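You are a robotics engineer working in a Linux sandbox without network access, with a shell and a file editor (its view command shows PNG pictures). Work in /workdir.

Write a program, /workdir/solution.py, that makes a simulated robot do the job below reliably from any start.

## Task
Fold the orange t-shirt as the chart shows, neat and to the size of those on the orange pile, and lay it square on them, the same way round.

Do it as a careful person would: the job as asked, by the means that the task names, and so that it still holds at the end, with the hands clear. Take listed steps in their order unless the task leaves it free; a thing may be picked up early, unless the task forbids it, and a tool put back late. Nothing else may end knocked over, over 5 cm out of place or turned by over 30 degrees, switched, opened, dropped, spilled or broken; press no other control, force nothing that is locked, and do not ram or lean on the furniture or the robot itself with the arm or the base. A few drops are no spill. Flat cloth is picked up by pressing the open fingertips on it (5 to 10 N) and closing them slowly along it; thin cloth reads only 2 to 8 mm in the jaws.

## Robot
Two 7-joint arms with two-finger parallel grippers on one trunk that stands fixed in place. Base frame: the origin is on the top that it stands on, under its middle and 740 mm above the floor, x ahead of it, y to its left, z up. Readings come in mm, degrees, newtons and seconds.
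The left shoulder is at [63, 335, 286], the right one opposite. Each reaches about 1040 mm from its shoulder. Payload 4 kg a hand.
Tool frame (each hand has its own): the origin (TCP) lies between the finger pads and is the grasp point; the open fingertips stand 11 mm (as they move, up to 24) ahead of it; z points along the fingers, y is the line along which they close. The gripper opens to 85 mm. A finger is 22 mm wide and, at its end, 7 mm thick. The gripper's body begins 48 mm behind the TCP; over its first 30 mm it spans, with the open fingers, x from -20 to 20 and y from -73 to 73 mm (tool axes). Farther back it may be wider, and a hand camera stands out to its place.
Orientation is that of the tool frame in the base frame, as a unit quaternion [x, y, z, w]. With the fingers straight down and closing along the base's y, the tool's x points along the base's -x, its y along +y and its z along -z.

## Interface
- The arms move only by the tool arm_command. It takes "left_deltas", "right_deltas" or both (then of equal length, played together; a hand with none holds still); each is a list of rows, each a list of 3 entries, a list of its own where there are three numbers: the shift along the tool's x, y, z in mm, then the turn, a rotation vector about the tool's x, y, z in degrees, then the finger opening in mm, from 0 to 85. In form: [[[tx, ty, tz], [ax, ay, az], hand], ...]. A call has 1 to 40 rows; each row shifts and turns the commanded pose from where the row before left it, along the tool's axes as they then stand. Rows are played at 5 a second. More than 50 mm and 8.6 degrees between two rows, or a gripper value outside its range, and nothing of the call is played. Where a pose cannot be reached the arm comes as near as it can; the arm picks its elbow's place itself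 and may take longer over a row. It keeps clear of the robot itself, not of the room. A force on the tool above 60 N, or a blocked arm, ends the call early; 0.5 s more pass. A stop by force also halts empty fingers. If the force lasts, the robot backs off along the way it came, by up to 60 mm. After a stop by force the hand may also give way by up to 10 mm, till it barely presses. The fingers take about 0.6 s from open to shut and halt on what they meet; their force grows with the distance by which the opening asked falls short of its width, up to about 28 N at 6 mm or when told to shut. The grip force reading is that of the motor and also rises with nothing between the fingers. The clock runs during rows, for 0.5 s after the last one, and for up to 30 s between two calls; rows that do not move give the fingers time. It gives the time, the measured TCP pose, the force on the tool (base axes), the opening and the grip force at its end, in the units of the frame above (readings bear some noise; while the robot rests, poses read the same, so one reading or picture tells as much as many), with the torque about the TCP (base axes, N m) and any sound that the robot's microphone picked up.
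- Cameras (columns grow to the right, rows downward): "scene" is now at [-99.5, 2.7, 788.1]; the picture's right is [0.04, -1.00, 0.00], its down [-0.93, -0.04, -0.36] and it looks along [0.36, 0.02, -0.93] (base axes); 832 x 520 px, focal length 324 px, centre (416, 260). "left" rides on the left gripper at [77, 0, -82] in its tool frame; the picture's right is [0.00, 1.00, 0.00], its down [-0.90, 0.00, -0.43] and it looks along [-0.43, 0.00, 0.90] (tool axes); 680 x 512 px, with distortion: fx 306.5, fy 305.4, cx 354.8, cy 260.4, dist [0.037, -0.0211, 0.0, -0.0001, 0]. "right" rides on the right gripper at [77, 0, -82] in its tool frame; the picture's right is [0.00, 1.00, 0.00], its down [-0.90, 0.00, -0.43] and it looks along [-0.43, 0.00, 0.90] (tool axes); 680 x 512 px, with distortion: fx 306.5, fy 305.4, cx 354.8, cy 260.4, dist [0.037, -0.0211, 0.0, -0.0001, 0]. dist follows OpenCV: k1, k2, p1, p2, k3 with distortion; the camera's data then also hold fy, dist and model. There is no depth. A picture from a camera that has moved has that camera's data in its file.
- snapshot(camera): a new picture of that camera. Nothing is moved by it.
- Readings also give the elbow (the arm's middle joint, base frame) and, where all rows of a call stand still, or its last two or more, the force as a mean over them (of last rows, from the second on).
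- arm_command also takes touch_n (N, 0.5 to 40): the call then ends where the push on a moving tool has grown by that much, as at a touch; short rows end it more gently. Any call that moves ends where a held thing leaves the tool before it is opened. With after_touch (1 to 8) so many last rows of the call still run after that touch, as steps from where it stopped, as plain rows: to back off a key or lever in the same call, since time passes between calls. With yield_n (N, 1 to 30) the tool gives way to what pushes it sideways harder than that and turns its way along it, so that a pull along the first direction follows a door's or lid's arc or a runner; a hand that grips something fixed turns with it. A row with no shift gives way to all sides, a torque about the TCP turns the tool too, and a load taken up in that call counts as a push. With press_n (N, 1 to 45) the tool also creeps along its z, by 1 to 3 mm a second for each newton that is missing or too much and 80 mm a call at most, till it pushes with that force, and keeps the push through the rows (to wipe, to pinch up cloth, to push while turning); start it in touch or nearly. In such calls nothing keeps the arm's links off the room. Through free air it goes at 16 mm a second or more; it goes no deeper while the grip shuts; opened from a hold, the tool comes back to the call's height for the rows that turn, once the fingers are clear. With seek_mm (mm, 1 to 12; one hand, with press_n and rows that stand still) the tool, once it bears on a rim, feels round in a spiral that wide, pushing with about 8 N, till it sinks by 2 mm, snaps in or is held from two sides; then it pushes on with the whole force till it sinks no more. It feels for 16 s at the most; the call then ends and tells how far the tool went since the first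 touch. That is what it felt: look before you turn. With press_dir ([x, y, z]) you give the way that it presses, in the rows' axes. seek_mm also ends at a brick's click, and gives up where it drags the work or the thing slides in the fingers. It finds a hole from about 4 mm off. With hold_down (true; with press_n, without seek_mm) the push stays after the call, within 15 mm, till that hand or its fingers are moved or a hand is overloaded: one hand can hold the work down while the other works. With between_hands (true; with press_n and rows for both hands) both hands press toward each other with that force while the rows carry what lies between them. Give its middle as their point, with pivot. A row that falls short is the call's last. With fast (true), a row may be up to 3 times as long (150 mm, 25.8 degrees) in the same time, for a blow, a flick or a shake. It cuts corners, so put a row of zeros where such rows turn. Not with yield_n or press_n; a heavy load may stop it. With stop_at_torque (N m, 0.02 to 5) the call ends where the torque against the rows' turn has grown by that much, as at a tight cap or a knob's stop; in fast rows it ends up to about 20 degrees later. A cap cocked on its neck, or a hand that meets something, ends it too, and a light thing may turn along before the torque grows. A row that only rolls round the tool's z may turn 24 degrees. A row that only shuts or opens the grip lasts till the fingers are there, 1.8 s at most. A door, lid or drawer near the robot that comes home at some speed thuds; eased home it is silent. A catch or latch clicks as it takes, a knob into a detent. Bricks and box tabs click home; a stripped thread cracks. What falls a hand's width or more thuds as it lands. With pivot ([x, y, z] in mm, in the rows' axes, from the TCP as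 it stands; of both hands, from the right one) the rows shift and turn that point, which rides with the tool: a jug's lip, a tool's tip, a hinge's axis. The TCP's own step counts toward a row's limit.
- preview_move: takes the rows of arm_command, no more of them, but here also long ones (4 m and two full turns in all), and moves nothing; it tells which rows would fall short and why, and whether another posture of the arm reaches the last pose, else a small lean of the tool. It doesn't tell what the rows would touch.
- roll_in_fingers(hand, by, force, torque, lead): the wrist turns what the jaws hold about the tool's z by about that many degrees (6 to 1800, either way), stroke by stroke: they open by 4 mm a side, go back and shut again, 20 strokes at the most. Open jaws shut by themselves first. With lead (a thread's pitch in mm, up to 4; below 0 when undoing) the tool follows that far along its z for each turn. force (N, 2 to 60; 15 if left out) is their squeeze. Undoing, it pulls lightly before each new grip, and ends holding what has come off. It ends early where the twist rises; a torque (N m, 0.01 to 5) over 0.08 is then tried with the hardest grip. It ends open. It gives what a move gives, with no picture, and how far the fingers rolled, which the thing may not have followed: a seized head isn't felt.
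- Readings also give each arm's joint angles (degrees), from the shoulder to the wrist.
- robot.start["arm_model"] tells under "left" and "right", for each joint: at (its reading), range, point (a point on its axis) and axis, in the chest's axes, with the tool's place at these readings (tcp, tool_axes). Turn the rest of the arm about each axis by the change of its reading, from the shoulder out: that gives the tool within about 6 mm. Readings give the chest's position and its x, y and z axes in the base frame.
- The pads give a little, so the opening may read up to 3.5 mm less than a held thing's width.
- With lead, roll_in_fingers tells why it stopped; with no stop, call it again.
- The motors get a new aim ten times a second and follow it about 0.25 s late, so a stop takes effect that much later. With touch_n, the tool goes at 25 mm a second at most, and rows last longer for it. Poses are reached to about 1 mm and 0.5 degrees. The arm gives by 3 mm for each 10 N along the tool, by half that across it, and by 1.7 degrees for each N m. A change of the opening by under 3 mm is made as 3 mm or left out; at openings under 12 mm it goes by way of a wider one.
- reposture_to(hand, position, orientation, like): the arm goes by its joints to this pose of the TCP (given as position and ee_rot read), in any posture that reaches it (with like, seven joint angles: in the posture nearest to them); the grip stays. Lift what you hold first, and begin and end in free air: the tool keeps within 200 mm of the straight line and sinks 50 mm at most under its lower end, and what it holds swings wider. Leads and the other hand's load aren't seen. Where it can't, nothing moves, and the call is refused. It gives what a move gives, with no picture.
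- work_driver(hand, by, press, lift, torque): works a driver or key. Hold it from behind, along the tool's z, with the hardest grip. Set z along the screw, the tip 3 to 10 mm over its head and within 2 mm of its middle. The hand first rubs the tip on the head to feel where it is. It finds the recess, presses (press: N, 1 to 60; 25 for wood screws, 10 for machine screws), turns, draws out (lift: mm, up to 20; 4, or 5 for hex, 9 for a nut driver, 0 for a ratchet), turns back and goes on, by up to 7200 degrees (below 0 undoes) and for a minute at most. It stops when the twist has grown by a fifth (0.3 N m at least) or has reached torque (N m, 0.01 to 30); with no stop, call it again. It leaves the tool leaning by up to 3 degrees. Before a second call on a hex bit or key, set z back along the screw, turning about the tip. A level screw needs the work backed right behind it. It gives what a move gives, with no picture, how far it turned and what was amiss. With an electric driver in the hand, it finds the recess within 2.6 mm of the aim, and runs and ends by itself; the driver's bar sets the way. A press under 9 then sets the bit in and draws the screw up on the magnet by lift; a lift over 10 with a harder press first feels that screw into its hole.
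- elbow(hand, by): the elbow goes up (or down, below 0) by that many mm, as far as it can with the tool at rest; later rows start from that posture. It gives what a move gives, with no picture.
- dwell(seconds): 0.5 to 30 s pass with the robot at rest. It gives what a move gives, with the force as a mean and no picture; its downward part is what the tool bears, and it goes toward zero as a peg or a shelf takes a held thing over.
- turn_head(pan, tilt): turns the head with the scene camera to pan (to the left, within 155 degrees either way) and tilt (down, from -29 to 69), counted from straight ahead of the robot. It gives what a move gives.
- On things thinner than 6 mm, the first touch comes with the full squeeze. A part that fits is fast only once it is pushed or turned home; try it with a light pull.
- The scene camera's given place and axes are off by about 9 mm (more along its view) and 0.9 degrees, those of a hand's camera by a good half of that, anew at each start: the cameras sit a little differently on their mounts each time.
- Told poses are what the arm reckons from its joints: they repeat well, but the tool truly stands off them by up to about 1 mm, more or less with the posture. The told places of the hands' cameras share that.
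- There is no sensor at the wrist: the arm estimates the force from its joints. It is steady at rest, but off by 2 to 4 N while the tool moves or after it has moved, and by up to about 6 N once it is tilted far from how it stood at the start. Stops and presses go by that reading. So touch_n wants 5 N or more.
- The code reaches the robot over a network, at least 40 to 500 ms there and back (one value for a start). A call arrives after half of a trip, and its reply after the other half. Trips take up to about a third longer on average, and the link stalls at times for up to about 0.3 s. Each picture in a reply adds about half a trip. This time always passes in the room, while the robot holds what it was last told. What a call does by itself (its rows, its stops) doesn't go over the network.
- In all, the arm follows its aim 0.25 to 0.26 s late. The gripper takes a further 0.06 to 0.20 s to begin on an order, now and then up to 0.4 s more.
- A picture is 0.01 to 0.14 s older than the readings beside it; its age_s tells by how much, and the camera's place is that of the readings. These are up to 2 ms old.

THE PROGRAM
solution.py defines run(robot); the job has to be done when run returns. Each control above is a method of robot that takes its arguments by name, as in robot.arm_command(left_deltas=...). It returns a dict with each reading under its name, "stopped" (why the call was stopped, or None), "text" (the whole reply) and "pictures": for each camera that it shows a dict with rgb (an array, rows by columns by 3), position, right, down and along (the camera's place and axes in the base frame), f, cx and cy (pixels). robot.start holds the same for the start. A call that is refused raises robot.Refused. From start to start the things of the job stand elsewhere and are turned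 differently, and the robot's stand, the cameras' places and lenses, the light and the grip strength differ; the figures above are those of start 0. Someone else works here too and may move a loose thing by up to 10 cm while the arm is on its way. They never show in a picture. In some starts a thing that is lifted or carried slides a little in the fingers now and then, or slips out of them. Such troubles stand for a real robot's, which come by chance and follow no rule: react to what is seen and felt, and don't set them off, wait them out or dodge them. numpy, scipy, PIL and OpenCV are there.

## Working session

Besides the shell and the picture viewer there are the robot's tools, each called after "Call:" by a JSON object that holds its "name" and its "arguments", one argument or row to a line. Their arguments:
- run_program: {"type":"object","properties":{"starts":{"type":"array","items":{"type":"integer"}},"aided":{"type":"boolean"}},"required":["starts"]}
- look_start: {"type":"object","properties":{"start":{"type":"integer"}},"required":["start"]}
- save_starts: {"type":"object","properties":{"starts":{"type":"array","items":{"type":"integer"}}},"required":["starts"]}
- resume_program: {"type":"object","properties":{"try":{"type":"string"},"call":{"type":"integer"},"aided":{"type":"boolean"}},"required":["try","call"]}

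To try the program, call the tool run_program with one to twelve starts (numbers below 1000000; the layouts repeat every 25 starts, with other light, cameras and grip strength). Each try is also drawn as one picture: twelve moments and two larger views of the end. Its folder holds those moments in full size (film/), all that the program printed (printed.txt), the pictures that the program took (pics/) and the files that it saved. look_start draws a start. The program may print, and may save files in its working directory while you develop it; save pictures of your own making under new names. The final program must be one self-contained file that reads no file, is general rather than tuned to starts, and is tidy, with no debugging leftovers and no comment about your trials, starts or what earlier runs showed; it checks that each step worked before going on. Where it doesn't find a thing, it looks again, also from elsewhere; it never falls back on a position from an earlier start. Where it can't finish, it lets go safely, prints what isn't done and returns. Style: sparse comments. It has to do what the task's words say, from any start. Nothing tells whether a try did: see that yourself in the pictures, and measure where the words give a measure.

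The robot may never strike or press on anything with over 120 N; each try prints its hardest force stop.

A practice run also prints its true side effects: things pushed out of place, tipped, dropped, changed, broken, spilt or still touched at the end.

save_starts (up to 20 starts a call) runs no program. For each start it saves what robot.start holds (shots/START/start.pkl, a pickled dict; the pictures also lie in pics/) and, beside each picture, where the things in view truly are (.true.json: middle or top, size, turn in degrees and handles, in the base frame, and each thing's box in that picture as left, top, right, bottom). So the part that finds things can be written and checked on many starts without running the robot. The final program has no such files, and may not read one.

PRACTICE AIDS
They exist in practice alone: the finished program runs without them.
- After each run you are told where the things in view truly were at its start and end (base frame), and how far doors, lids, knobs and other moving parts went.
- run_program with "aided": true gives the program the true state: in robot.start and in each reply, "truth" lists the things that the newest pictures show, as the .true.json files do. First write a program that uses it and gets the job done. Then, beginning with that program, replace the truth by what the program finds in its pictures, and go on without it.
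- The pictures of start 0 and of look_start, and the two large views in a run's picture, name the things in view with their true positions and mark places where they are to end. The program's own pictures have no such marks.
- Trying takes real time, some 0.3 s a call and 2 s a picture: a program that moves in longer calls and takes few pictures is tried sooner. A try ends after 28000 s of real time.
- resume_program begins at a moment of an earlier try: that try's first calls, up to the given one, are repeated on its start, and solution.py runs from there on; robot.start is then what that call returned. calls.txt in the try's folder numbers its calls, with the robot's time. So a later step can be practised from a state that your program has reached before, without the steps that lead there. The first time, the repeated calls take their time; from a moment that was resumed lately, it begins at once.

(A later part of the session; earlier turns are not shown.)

```bash
cd /workdir && cat dev/motion.py dev/arms.py
```

```text
"""Folds the loose orange t-shirt as the chart shows and lays it on the orange pile."""
from collections import namedtuple
from contextlib import suppress
from heapq import heappop, heappush
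from itertools import product

import cv2
import numpy as np
from scipy import ndimage
from scipy.optimize import least_squares
from scipy.sparse.csgraph import dijkstra
from scipy.spatial.transform import Rotation


class Failed(Exception):
    """A step did not work."""


# ---------------------------------------------------------------- geometry (mm, degrees)

def vec(*a):
    return np.array(a, float)


def norm(v):
    return np.linalg.norm(v, axis=-1)


def unit(v):
    return np.asarray(v, float) / np.maximum(norm(v), 1e-9)[..., None]


def way(degrees):
    return np.stack([np.cos(np.radians(degrees)), np.sin(np.radians(degrees))], -1)


def angle(v):
    return np.degrees(np.arctan2(v[..., 1], v[..., 0]))


def wrap(degrees):
    return (degrees + 180) % 360 - 180


def left_of(v):
    return vec(-v[1], v[0])


def raised(points, z):
    points = np.asarray(points, float)[..., :2]
    return np.concatenate([points, np.broadcast_to(z, points.shape[:-1])[..., None]], -1)


def lattice(first, second):
    return np.stack(np.meshgrid(first, second, indexing="ij"), -1).astype(float)


class Frame:
    """On the table: u runs toward a shirt's collar, v to the left of that."""

    def __init__(self, origin, degrees):
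        self.origin, self.degrees = np.array(origin[:2], float), float(degrees)
        self.u = way(self.degrees)
        self.v = left_of(self.u)

    def at(self, u, v=0.):
        return self.origin + np.multiply.outer(u, self.u) + np.multiply.outer(v, self.v)

    def world(self, points):
        return self.at(*np.moveaxis(np.asarray(points, float), -1, 0))

    def local(self, points):
        d = np.asarray(points)[..., :2] - self.origin
        return np.stack([d @ self.u, d @ self.v], -1)


# ---------------------------------------------------------------- arm model
# A hand pose is [x, y, z of the fingertips, yaw, lean x, lean y]. At zero lean the fingers point
# down; they close across the yaw's direction, and the camera stands out on the opposite side.

HANDS = ("left", "right")
SHOULDER = {"left": vec(60, 330, 286), "right": vec(60, -330, 286)}
UPPER_ARM, FOREARM, WRIST_TO_TIP, TCP_TO_TIP = 421., 314., 333., 23.
# Spheres (x, y, z from the fingertips, radius) in tool axes; the last one is the wrist.
HAND_BALLS = np.array([
    [0, 0, -22, 24], [0, 30, -68, 30], [0, -30, -68, 30], [0, 0, -108, 45], [77, 0, -113, 32],
    [0, 0, -165, 45], [52, 24, -198, 33], [52, -24, -198, 33], [0, 0, -255, 46], [0, 0, -333, 54]], float)
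ARM_RADII, ELBOW = np.r_[HAND_BALLS[:, 3], 46, 46, 50, 62, 62, 62, 64], 13
# Capsules (end, end, radius): the arms' columns and shoulders, then the camera post.
TRUNK = [((60, y, low), (60, y, 290), r) for y in (330, -330) for low, r in ((0, 55), (270, 64))]
TRUNK += [((0, 0, 0), (0, 0, 25), 50), ((0, 0, 85), (45, 0, 85), 27),
          ((0, 0, 100), (-140, 0, 740), 24), ((-120, 0, 780), (-120, 0, 800), 80)]
LEANS = lattice(*[np.arange(-80, 81, 10)] * 2).reshape(-1, 2)
LEANS = LEANS[norm(LEANS) < 84]


def tool_axes(pose):
    flat = pose.reshape(-1, 6)
    lean = Rotation.from_rotvec(np.radians(np.c_[flat[:, 5], -flat[:, 4], 0 * flat[:, 4]]))
    c, s = way(flat[:, 3]).T
    upright = np.stack([-c, -s, 0 * c, -s, c, 0 * c, 0 * c, 0 * c, 0 * c - 1], -1).reshape(-1, 3, 3)
    return (lean.as_matrix() @ upright).reshape(pose.shape[:-1] + (3, 3))


def wrist_of(pose):
    return pose[..., :3] - WRIST_TO_TIP * tool_axes(pose)[..., 2]


def heading(hand, point):
    inward = -30 if hand == "left" else 30
    return wrap(angle(point[..., :2] - SHOULDER[hand][:2]) - inward) + inward


def arm_shape(hand, pose):
    """Spheres along the arm with its elbow up, and by how much it oversteps its joint ranges."""
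    axes = tool_axes(pose)
    balls = pose[..., None, :3] + HAND_BALLS[:, :3] @ np.swapaxes(axes, -1, -2)
    wrist, shoulder = balls[..., -1, :], SHOULDER[hand]
    reach = wrist - shoulder
    span, ahead = norm(reach), unit(reach)
    up = unit(vec(0, 0, 1) - ahead * ahead[..., 2:])
    held = span.clip(150, 734)[..., None]
    along = (held ** 2 + UPPER_ARM ** 2 - FOREARM ** 2) / (2 * held)
    elbow = shoulder + along * ahead + np.sqrt((UPPER_ARM ** 2 - along ** 2).clip(0)) * up
    forearm = unit(wrist - elbow)
    bend = np.degrees(np.arccos((forearm * axes[..., 2]).sum(-1).clip(-1, 1)))
    hinge = np.cross(forearm, axes[..., 2]) + .3 * np.cross(up, ahead)
    roll = pose[..., 3] - heading(hand, wrist) - 180
    roll += wrap(angle((hinge[..., None] * axes[..., [1, 0]]).sum(-2) * vec(-1, 1)) - roll)
    # An arm that reaches past the other one's column has to pass in front of it.
    tip_past, wrist_past = (-np.sign(shoulder[1]) * p[..., 1] - 330 for p in (pose, wrist))
    share = (tip_past / (tip_past - wrist_past).clip(1)).clip(0, 1)
    behind = (150 - pose[..., 0] - share * (wrist[..., 0] - pose[..., 0])) * (tip_past / 40).clip(0, 1)
    over = np.stack([3 * (254 - span), span - 712, 3 * (bend - 106), 1.5 * (abs(roll) - 155),
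                     130 - norm(reach[..., :2]), behind], -1)
    links = [wrist + (elbow - wrist) * k for k in (.25, .5, .75, 1)]
    links += [elbow + (shoulder - elbow) * k for k in (.22, .44, .66)]
    return np.concatenate([balls, np.stack(links, -2)], -2), over


def capsule_gap(balls, radii, capsules):
    a, b = (np.array([c[i] for c in capsules], float) for i in (0, 1))
    d = balls[..., None, :] - a
    k = ((d * (b - a)).sum(-1) / ((b - a) ** 2).sum(-1)).clip(0, 1)
    gap = norm(d - k[..., None] * (b - a)) - radii[:, None] - [c[2] for c in capsules]
    return gap.reshape(balls.shape[:-2] + (-1,))


def arm_strain(hand, pose, obstacles, spare=0.):
    balls, over = arm_shape(hand, pose)
    n = len(HAND_BALLS) + 2
    near = 14 + spare - np.concatenate([capsule_gap(balls[..., :n, :], ARM_RADII[:n], TRUNK + obstacles),
                                        capsule_gap(balls[..., n:, :], ARM_RADII[n:] + 14, TRUNK[-2:])], -1)
    low = 8 + ARM_RADII[3:n] - balls[..., 3:n, 2]
    return balls, np.concatenate([over + spare * vec(2, 1, 1, 2, 0, 0), near, low], -1).clip(0)


def pair_strain(a, b, spare=0.):
    square = (a * a).sum(-1)[..., None] + (b * b).sum(-1)[..., None, :] - 2 * a @ np.swapaxes(b, -1, -2)
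    gap = np.sqrt(square.clip(0)) - ARM_RADII[:, None] - ARM_RADII
    return (20 + spare - gap).clip(0).reshape(gap.shape[:-2] + (-1,))


def strain(poses, obstacles, spare=0.):
    a, left = arm_strain("left", poses[..., :6], obstacles, spare)
    b, right = arm_strain("right", poses[..., 6:], obstacles, spare)
    return np.concatenate([left, right, pair_strain(a, b, spare)], -1)


def relax(wish, weight, obstacles, spare, guess, firm=1.):
    """Bends a two-hand path (knots by 12) as little as it takes to be reachable and clear."""
    n = len(wish)
    diff = np.diff(np.eye(n), axis=0)
    smooth = np.kron(diff.T @ diff, np.diag(np.tile([.12, .12, .12, .3, .35, .35], 2) ** 2))
    spring = smooth + np.diag(weight.ravel() ** 2)
    probes = np.r_[np.zeros((1, 12)), .05 * np.eye(12)]

    def cost(x):
        d = (x - wish).ravel()
        return d @ spring @ d + ((firm * strain(x[1:], obstacles, spare)) ** 2).sum()

    x, best = guess, cost(guess)
    for _ in range(25):
        if best < 1e-3:
            break
        r = firm * strain(x[:, None] + probes, obstacles, spare)
        r[0] = 0
        jac = (r[:, 1:] - r[:, :1]) / .05
        hess = spring.copy()
        for i in range(n):
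            hess[12 * i:12 * i + 12, 12 * i:12 * i + 12] += jac[i] @ jac[i].T
        grad = spring @ (x - wish).ravel() + (jac @ r[:, 0, :, None]).ravel()
        step = -np.linalg.solve(hess, grad).reshape(n, 12)
        step *= min(1, 40 / max(abs(step).max(), 1e-9))
        trials = ((cost(x + k * step), x + k * step) for k in (1, .4, .15, .05))
        lower, trial = next((t for t in trials if t[0] < best), (None, None))
        if trial is None:
            break
        x, gain, best = trial, best - lower, lower
        if gain < .003 * best:
            break
    return x, best + (strain(rows_of(x), obstacles) ** 2).sum()


def choose_leans(path, weight, obstacles, spare):
    """Gives each hand in turn the smoothest run of leans that is reachable and clear."""
    jump = .25 * ((LEANS[:, None] - LEANS) ** 2).sum(-1)
    path = path.copy()
    strains = [(arm_strain(h, path[:, 6 * i:6 * i + 6], obstacles)[1] ** 2).sum() for i, h in enumerate(HANDS)]
    for i in np.argsort(strains)[::-1]:
        own, other = slice(6 * i, 6 * i + 6), slice(6 - 6 * i, 12 - 6 * i)
        poses = path[:, None, own].repeat(len(LEANS), 1)
        poses[..., 4:] = LEANS
        balls, over = arm_strain(HANDS[i], poses, obstacles, spare)
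        clash = pair_strain(balls, arm_shape(HANDS[1 - i], path[:, None, other])[0], spare)
        pull = (LEANS - path[:, None, own][..., 4:]) * weight[:, None, own][..., 4:]
        cost = (over ** 2).sum(-1) + .3 * (clash ** 2).sum(-1) + (pull ** 2).sum(-1)
        for k in range(1, len(path)):
            cost[k] += (cost[k - 1] + jump).min(1)
        pick = cost[-1].argmin()
        for k in range(len(path) - 1, 0, -1):
            if weight[k, own][4] < 5:
                path[k, own] = poses[k, pick]
            pick = (cost[k - 1] + jump[pick]).argmin()
    return path


def detour(start, goal, obstacles):
    """The best chain of random stops between two poses of both hands."""
    rng = np.random.default_rng(0)
    share, stray = (rng.choice(values, (700, 2)).repeat(6, 1) for values in ((0, 0, .5, 1, 1), (0, 1, 1)))
    stops = start + share * (goal - start) + stray * rng.normal(0, np.tile([110, 110, 90, 40, 15, 15], 2), (700, 12))
    stops[:, 2::6] = stops[:, 2::6].clip(100, 480)
    stops = rng.permutation(np.unique(stops, axis=0))
    stops = np.vstack([start, goal, stops[np.argsort(strain(stops, obstacles, 5.).max(-1), kind="stable")[:56]]])
    i, j = np.triu_indices(len(stops), 1)
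    samples = stops[i, None] + np.linspace(.04, .96, 12)[:, None] * (stops[j] - stops[i])[:, None]
    graph = np.zeros((len(stops),) * 2)
    graph[i, j] = 1 + knots(stops[j] - stops[i]) * (1 + (strain(samples, obstacles) ** 2).sum(-1).mean(-1) / 30)
    onward, chain = dijkstra(graph, False, 1, True)[1], [0]
    while onward[chain[-1]] != 1:
        chain.append(onward[chain[-1]])
    return stops[chain[1:]]


def rows_of(path, mm=46.):
    """A two-hand path in even steps that fit the rows of a command."""
    clock = np.r_[0, np.cumsum(knots(np.diff(path, axis=0), mm, 7.8) + 1e-6)]
    ticks = np.linspace(0, clock[-1], int(np.ceil(clock[-1])) + 1)[1:]
    return np.stack([np.interp(ticks, clock, column) for column in path.T], -1)


def knots(change, mm=60., degrees=25.):
    """How many steps of that size a change of both hands' poses takes."""
    d = change.reshape(change.shape[:-1] + (2, 6))
    return np.maximum((norm(d[..., :3]) + .4 * norm(d[..., 4:])) / mm, norm(d[..., 3:]) / degrees).max(-1)


# ---------------------------------------------------------------- motion

# How firmly each number of a pose is kept.
FIXED = vec(30, 30, 30, 30, 30, 30)
ON_TRACK = vec(5, 5, 5, .4, .2, .2)
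WIPING = vec(.7, .7, 8, .2, .4, .4)
ROUGHLY = vec(.4, .4, 3, .1, .2, .2)
PARKED = vec(.3, .3, .3, .02, .1, .1)
LOOSE = vec(.06, .06, .08, .03, .05, .05)

# A pinch: where it ends, the direction in which the fingers close, and by how much that may be off.
Grip = namedtuple("Grip", "point closing slack")
# A moment of a carry: a point for each grip, and how far the cloth has turned since the pinch.
Key = namedtuple("Key", "points turn")
# Two grips, the fingers' opening for them, the track from there and the direction in which the cloth is laid.
# In a scoop the hand leans by that angle: the inner finger pins the layers, the outer one ploughs along the table.
Move = namedtuple("Move", "grips bite track onward scoop", defaults=[np.zeros(2), 0.])
LAY_LEAN, PUSH = 15., 7.5


def plough(move, grip):
    """How the hand moves while its fingers close."""
    half = move.bite / 2 * (move.scoop > 0)
    return np.r_[half * way(grip.closing), -max(2, half * np.sin(np.radians(move.scoop)) - 2.5)]


class Arms:
    def __init__(self, robot):
        self.robot, self.obstacles, self.trail, self.outward = robot, [], [], np.zeros(2)
        self.pose, self.opening, self.holding = {}, {}, {}
        self.hook = None  # DEV
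        self.read(robot.start)
        for h in HANDS:
            width = robot.start[h + "_gripper_width"]
            self.opening[h] = min(width, 85.) if width > 12 else 0.

    def read(self, reply):
        self.reply = reply
        for h in HANDS:
            rot = Rotation.from_quat(reply[h + "_ee_rot"])
            z = rot.apply([0, 0, 1])
            lean = unit(z[:2]) * np.degrees(np.arccos(np.clip(-z[2], -1, 1)))
            x = (Rotation.from_rotvec(np.radians([-lean[1], lean[0], 0])) * rot).apply([-1, 0, 0])
            tip = reply[h + "_position"] + TCP_TO_TIP * z
            roll = reply[h + "_joint angles"][6] * (-1 if h == "left" else 1)
            near = heading(h, tip - WRIST_TO_TIP * z) + 180 + roll
            self.pose[h] = np.r_[tip, near + wrap(angle(x) - near), lean]

    def deltas(self, hand, path, widths):
        poses = np.vstack([self.pose[hand], path])
        axes = tool_axes(poses)
        back = np.swapaxes(axes[:-1], 1, 2)
        shifts = (back @ np.diff(poses[:, :3] - TCP_TO_TIP * axes[..., 2], axis=0)[..., None])[..., 0]
        turns = Rotation.from_matrix(back @ axes[1:]).as_rotvec(degrees=True)
        shifts *= np.minimum(1, 49.9 / norm(shifts).clip(1))[:, None]
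        turns *= np.minimum(1, 8.55 / norm(turns).clip(1))[:, None]
        return [[s.tolist(), t.tolist(), float(w)] for s, t, w in zip(shifts, turns, widths)]

    def send(self, paths, openings=None, **options):
        """Plays up to 40 poses for each hand in paths; tells whether the hands got there."""
        widths = {h: (openings or {}).get(h, [self.opening[h]] * len(path)) for h, path in paths.items()}
        rows = {h + "_deltas": self.deltas(h, path, widths[h]) for h, path in paths.items()}
        self.read(self.robot.arm_command(**rows, **options))
        self.opening.update({h: widths[h][-1] for h in paths})
        log_move(self, paths)  # DEV
        return not self.reply["stopped"] and all(
            norm(self.pose[h][:3] - path[-1, :3]) < 12 and norm(self.pose[h][3:] - path[-1, 3:]) < 8
            for h, path in paths.items())

    def both(self):
        return np.r_[self.pose["left"], self.pose["right"]]

    def route(self, ways, spare=0., poses=None, firm=False):
        """ways: for each moving hand, a list of (pose, weight). Returns knots, their legs and the cost."""
        poses = poses or self.pose
        wish, weight, legs = [np.r_[poses["left"], poses["right"]]], [np.r_[FIXED, FIXED]], [0]
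        last = weight[0]
        for i in range(max(map(len, ways.values()))):
            aims = [ways[h][i] if h in ways else (poses[h], FIXED) for h in HANDS]
            goal, hold = (np.concatenate(part) for part in zip(*aims))
            start = wish[-1]
            n = int(np.ceil(max(knots(goal - start), .01)))
            for k in range(1, n + 1):
                wish.append(start + (goal - start) * k / n)
                weight.append(hold if k == n else np.minimum(hold, last))
                legs.append(i)
            last = hold
        task = np.array(wish), np.array(weight), self.obstacles, spare
        path, cost = relax(*task, task[0])
        if cost > 200:
            path, cost = min((path, cost), relax(*task, choose_leans(*task)), key=lambda found: found[1])
        if firm and strain(path[1:], self.obstacles, spare).max() > 2:
            path = relax(*task, path, 7.)[0]
        return path, np.array(legs), cost

    def follow(self, ways, step=46., opening=None, leave=0):
        """Plays all but the last `leave` legs. Where the arms fall short, the rest is planned anew with more room."""
        for spare in (2., 7., 14.):
            path, legs, _ = self.route(ways, spare, firm=True)
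            path = path[legs <= legs[-1] - leave]
            rows = rows_of(path, step)
            log_plan(rows, self.obstacles)  # DEV
            swing = max(np.ptp(heading(h, wrist_of(rows[:, 6 * i:6 * i + 6]))) for i, h in enumerate(HANDS))
            for part in np.array_split(rows, int(max(len(rows) / 40.5, min(swing / 60, len(rows) / 6))) + 1):
                paths = {h: part[:, 6 * i:6 * i + 6] for i, h in enumerate(HANDS) if h in ways}
                arrived = self.send(paths, {h: [w] * len(part) for h, w in (opening or {}).items()})
                self.raise_elbows()
                self.trail += list(part[:knots(part - self.both()).argmin() + 1][::-3][::-1])
                if not arrived:
                    break
            else:
                return True
            if self.lost():
                break
            knot = knots(path - self.both()).argmin()
            ways = {h: w[legs[min(knot + 1, len(path) - 1)]:] for h, w in ways.items()}
        return False

    def travel(self, goals, opening=None, hold=FIXED):
        """Empty hands go up, across and down to their goals; by a detour, if they would meet."""
        rise, goal = self.both(), np.concatenate([goals[h] for h in HANDS])
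        over, high = goal.copy(), np.minimum(rise, goal)[2::6].clip(100)
        rise[2::6], over[2::6] = np.maximum(high, rise[2::6]), np.maximum(high, goal[2::6])

        def ways(stops):
            chain = [(rise, ROUGHLY), *((stop, LOOSE) for stop in stops), (over, np.minimum(hold, ROUGHLY)), (goal, hold)]
            return {h: [(poses[6 * i:6 * i + 6], weight) for poses, weight in chain] for i, h in enumerate(HANDS)}

        def worst(choice):
            return strain(rows_of(self.route(choice)[0]), self.obstacles).max()

        middle = (rise + over) / 2
        middle[2::6] += (.2 * norm((over - rise).reshape(2, 6)[:, :2])).clip(None, 60)
        choice = ways([middle])
        if worst(choice) > 7:
            choice = min(choice, ways(detour(rise, over, self.obstacles)), key=worst)
            log('   detour', len(choice['left']))  # DEV
        return self.follow(choice, opening=opening)

    def drift(self, hand):
        return norm(self.reply[hand + "_elbow"] - arm_shape(hand, self.pose[hand])[0][ELBOW])

    def raise_elbows(self):
        """The elbows lag sideways in long swings, and then get in the other arm's way."""
        for h in HANDS:
            if self.drift(h) > 60 and self.pose[h][2] > 45:
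                before = self.drift(h), self.reply['time']  # DEV
                self.read(self.robot.elbow(hand=h, by=300))
                log('   elbow', h, I([before[0], self.drift(h)]), '%.1f' % (self.reply['time'] - before[1]), I(self.reply[h + '_joint angles']))  # DEV

    def unwind(self):
        """Brings the shoulder joints back to the middle of their ranges; the hands have to be in free air."""
        for h, sign in zip(HANDS, (-1, 1)):
            joints = self.reply[h + "_joint angles"]
            if abs(joints[2]) > 12 or joints[1] < 0:
                ahead = heading(h, self.pose[h])
                like = [sign * ahead, 20, 0, 100, 0, 60, sign * (self.pose[h][3] - ahead - 180)]
                with suppress(self.robot.Refused):
                    self.read(self.robot.reposture_to(
                        hand=h, position=self.reply[h + "_position"], orientation=self.reply[h + "_ee_rot"],
                        like=[float(q) for q in like]))

    def stances(self, hand, move, i, yaw):
        """The hand's best poses with their costs, at the start of grip i and at each key."""
        grip = move.grips[i]
        off, lean = lattice(np.linspace(-grip.slack, grip.slack, 3), np.arange(-44, 45, 4)).reshape(-1, 2).T
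        # Leaning, the fingertips touch with a corner.
        corner = 11 * np.cos(np.radians(lean)) * np.clip(lean / 10, -1, 1)
        ahead = way(yaw + off)
        poses = np.c_[grip.point[:2] - plough(move, grip)[:2] + ahead * corner[:, None],
                      grip.point[2] + 11 * abs(np.sin(np.radians(lean))), yaw + off,
                      ahead * lean[:, None] + move.scoop * way(grip.closing + off)]
        sets = [(poses, (lean / (2.5 if move.scoop else 4)) ** 2 + (5 * off / grip.slack) ** 2 + ((yaw - self.pose[hand][3]) / 60) ** 2)]
        for key in move.track:
            easy = heading(hand, key.points[i]) + 180
            twisted = np.clip(yaw + key.turn, easy - 145, easy + 145)
            poses = np.c_[np.tile(np.r_[key.points[i], twisted], (len(LEANS), 1)), LEANS]
            sets.append((poses, (norm(LEANS) / 12) ** 2 + ((twisted - yaw - key.turn) / 4) ** 2))
        found = []
        for poses, cost in sets:
            balls, over = arm_strain(hand, poses, self.obstacles)
            cost = cost + (over ** 2).sum(-1)
            keep = np.argsort(cost)[:36]
            found.append((poses[keep], balls[keep], cost[keep]))
        return found

    def holds(self, move, count):
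        """The best ways for the two hands to take two grips, judged at each key by itself: (cost, poses)."""
        options = {}
        for h, (i, grip) in product(HANDS, enumerate(move.grips)):
            ahead = heading(h, grip.point) + 180
            yaws = ahead + wrap(grip.closing + 90 - ahead) + 180 * np.arange(-2, 3)
            options[h, i] = [self.stances(h, move, i, yaw) for yaw in yaws if abs(yaw - ahead) < 200]
        pairs = [(sum(s[2][0] for s in a + b), hands, a, b) for hands in (HANDS, HANDS[::-1])
                 for a, b in product(options[hands[0], 0], options[hands[1], 1])]
        found = []
        for least, hands, a, b in sorted(pairs, key=lambda pair: pair[0]):
            if len(found) >= count and least > found[count - 1][0]:
                break
            costs = [p[2][:, None] + q[2] + (pair_strain(p[1][:, None], q[1], 12.) ** 2).sum(-1) for p, q in zip(a, b)]
            i, j = np.unravel_index(costs[0].argmin(), costs[0].shape)
            found.append((sum(c.min() for c in costs), dict(zip(hands, (a[0][0][i], b[0][0][j])))))
            found.sort(key=lambda hold: hold[0])
        return found[:count]

    def choose(self, move):
        """The cost and the hands' poses, in the grips' order, from which they can best follow the track."""
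        best = (np.inf, None)
        for cost, poses in self.holds(move, 5):
            if cost < best[0]:
                ways = self.along(self.grasp(poses, move), move, poses)
                best = min(best, (cost + self.route(ways, 0., poses)[2], poses), key=lambda hold: hold[0])
        return best

    @staticmethod
    def grasp(poses, move):
        return {h: (pose[3], pose[:2] + plough(move, grip)[:2] - grip.point[:2])
                for (h, pose), grip in zip(poses.items(), move.grips)}

    @staticmethod
    def along(holding, move, poses):
        """The ways of holding hands through the track's keys; they end leaning back toward the laid cloth."""
        ways = {}
        for i, (h, (yaw, offset)) in enumerate(holding.items()):
            leans = np.linspace(poses[h][4:], -LAY_LEAN * move.onward, len(move.track) + 1)[1:]
            ways[h] = [(np.r_[Frame(key.points[i], key.turn).at(*offset), key.points[i, 2], yaw + key.turn, lean], ON_TRACK)
                       for key, lean in zip(move.track, leans)]
        return ways

    def approach(self, move):
        cost, poses = self.choose(move)
        log('take', I(cost), {h: I(p) for h, p in poses.items()})  # DEV
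        above, down = ({h: p + vec(0, 0, z, 0, 0, 0) for h, p in poses.items()} for z in (50, 1))
        if not (self.travel(above, {h: move.bite for h in poses}) and self.follow({h: [(down[h], FIXED)] for h in poses}, 25.)):
            raise Failed("the hands could not get to the cloth")
        return poses

    def push(self, move):
        """Presses the fingertips on the cloth, and keeps the push all along the track."""
        poses = self.approach(move)
        path = self.route(self.along(self.grasp(poses, move), move, poses), 4., firm=True)[0]
        rows = np.r_[np.tile(self.both(), (6, 1)), rows_of(path, 15.)][:40]
        rows[:, 2::6] = rows[0, 2::6]
        log_plan(rows, self.obstacles)  # DEV
        self.send({h: rows[:, 6 * i:6 * i + 6] for i, h in enumerate(HANDS)}, press_n=PUSH)

    def take(self, move):
        """Presses the open fingertips on the cloth and closes them slowly."""
        poses = self.approach(move)
        closing = vec(1, 1, 1, .8, .6, .4, .2, 0, 0, 0)
        self.send({h: self.pose[h] + np.outer(1 - closing, np.r_[plough(move, grip), 0, 0, 0])
                   for h, grip in zip(poses, move.grips)}, {h: move.bite * closing for h in poses}, press_n=PUSH)
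        self.holding, self.outward = self.grasp(poses, move), -way(move.grips[0].closing)
        self.trail = [self.both() + np.tile([0, 0, 14, 0, 0, 0], 2)]
        if self.lost():
            raise Failed("the fingers missed the cloth")

    def held(self):
        return [self.reply[h + "_gripper_width"] for h in self.holding]

    def lost(self):
        return any(width < .9 for width in self.held())

    def carry(self, move, step, start=0, stop=None):
        """Follows that part of the track."""
        ways = self.along(self.holding, move._replace(track=move.track[start:]), self.pose)
        if stop is None and move.onward.any():
            # A hand that has to lean forward wraps cloth round its finger, so it stops short.
            for h, end in zip(HANDS, self.route(ways)[0][-1].reshape(2, 6)):
                for pose, _ in ways[h][-2:]:
                    pose[:3] += max(end[4:] @ move.onward - 10, 0) * np.r_[-.6 * move.onward, .3]
        arrived = self.follow(ways, step, leave=len(move.track[stop:]) if stop else 0)
        if self.lost() or not arrived:
            raise Failed("the cloth slipped from the fingers" if self.lost() else "a hand fell short")

    def lay(self, move, step, start=0):
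        self.carry(move, step, start)
        self.hook and self.hook()  # DEV
        self.let_go(move.onward, move.track[-1].points[0, 2] - 6)

    def put_back(self):
        """Lays what the hands still hold down where they took it."""
        if self.holding:
            self.follow({h: [(poses[6 * i:6 * i + 6], ON_TRACK) for poses in self.trail[::-1]]
                         for i, h in enumerate(HANDS)}, 26.)
            self.let_go(self.outward, 18.)

    def let_go(self, onward=np.zeros(2), level=None):
        """Opens the fingers; sweeping on at that level, the hinder one wipes the pinched end flat."""
        hands, self.holding = list(self.holding), {}
        if hands and not onward.any():
            self.send({h: np.tile(self.pose[h], (2, 1)) for h in hands}, {h: [36.] * 2 for h in hands})
        elif hands:
            width = 20 + 2 * min(max(self.reply[h + "_gripper_width"] for h in hands), 8)
            starts = {h: self.pose[h] + np.r_[(width / 2 - 3) * onward, 0, 0, 0, 0] for h in hands}
            for pose in starts.values():
                axes = tool_axes(pose)
                dip = (width / 2 + 7) * axes[2, 1] * np.sign(axes[:2, 1] @ onward)
                pose[2] = level + 11 * abs(axes[2, 0]) + max(dip, -dip - 10)
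            self.follow({h: [(starts[h], WIPING)] for h in hands}, 9., dict.fromkeys(hands, width))
            self.follow({h: [(starts[h] + np.r_[42 * onward, 0, 0, 0, 0], WIPING)] for h in hands}, 14.)
```

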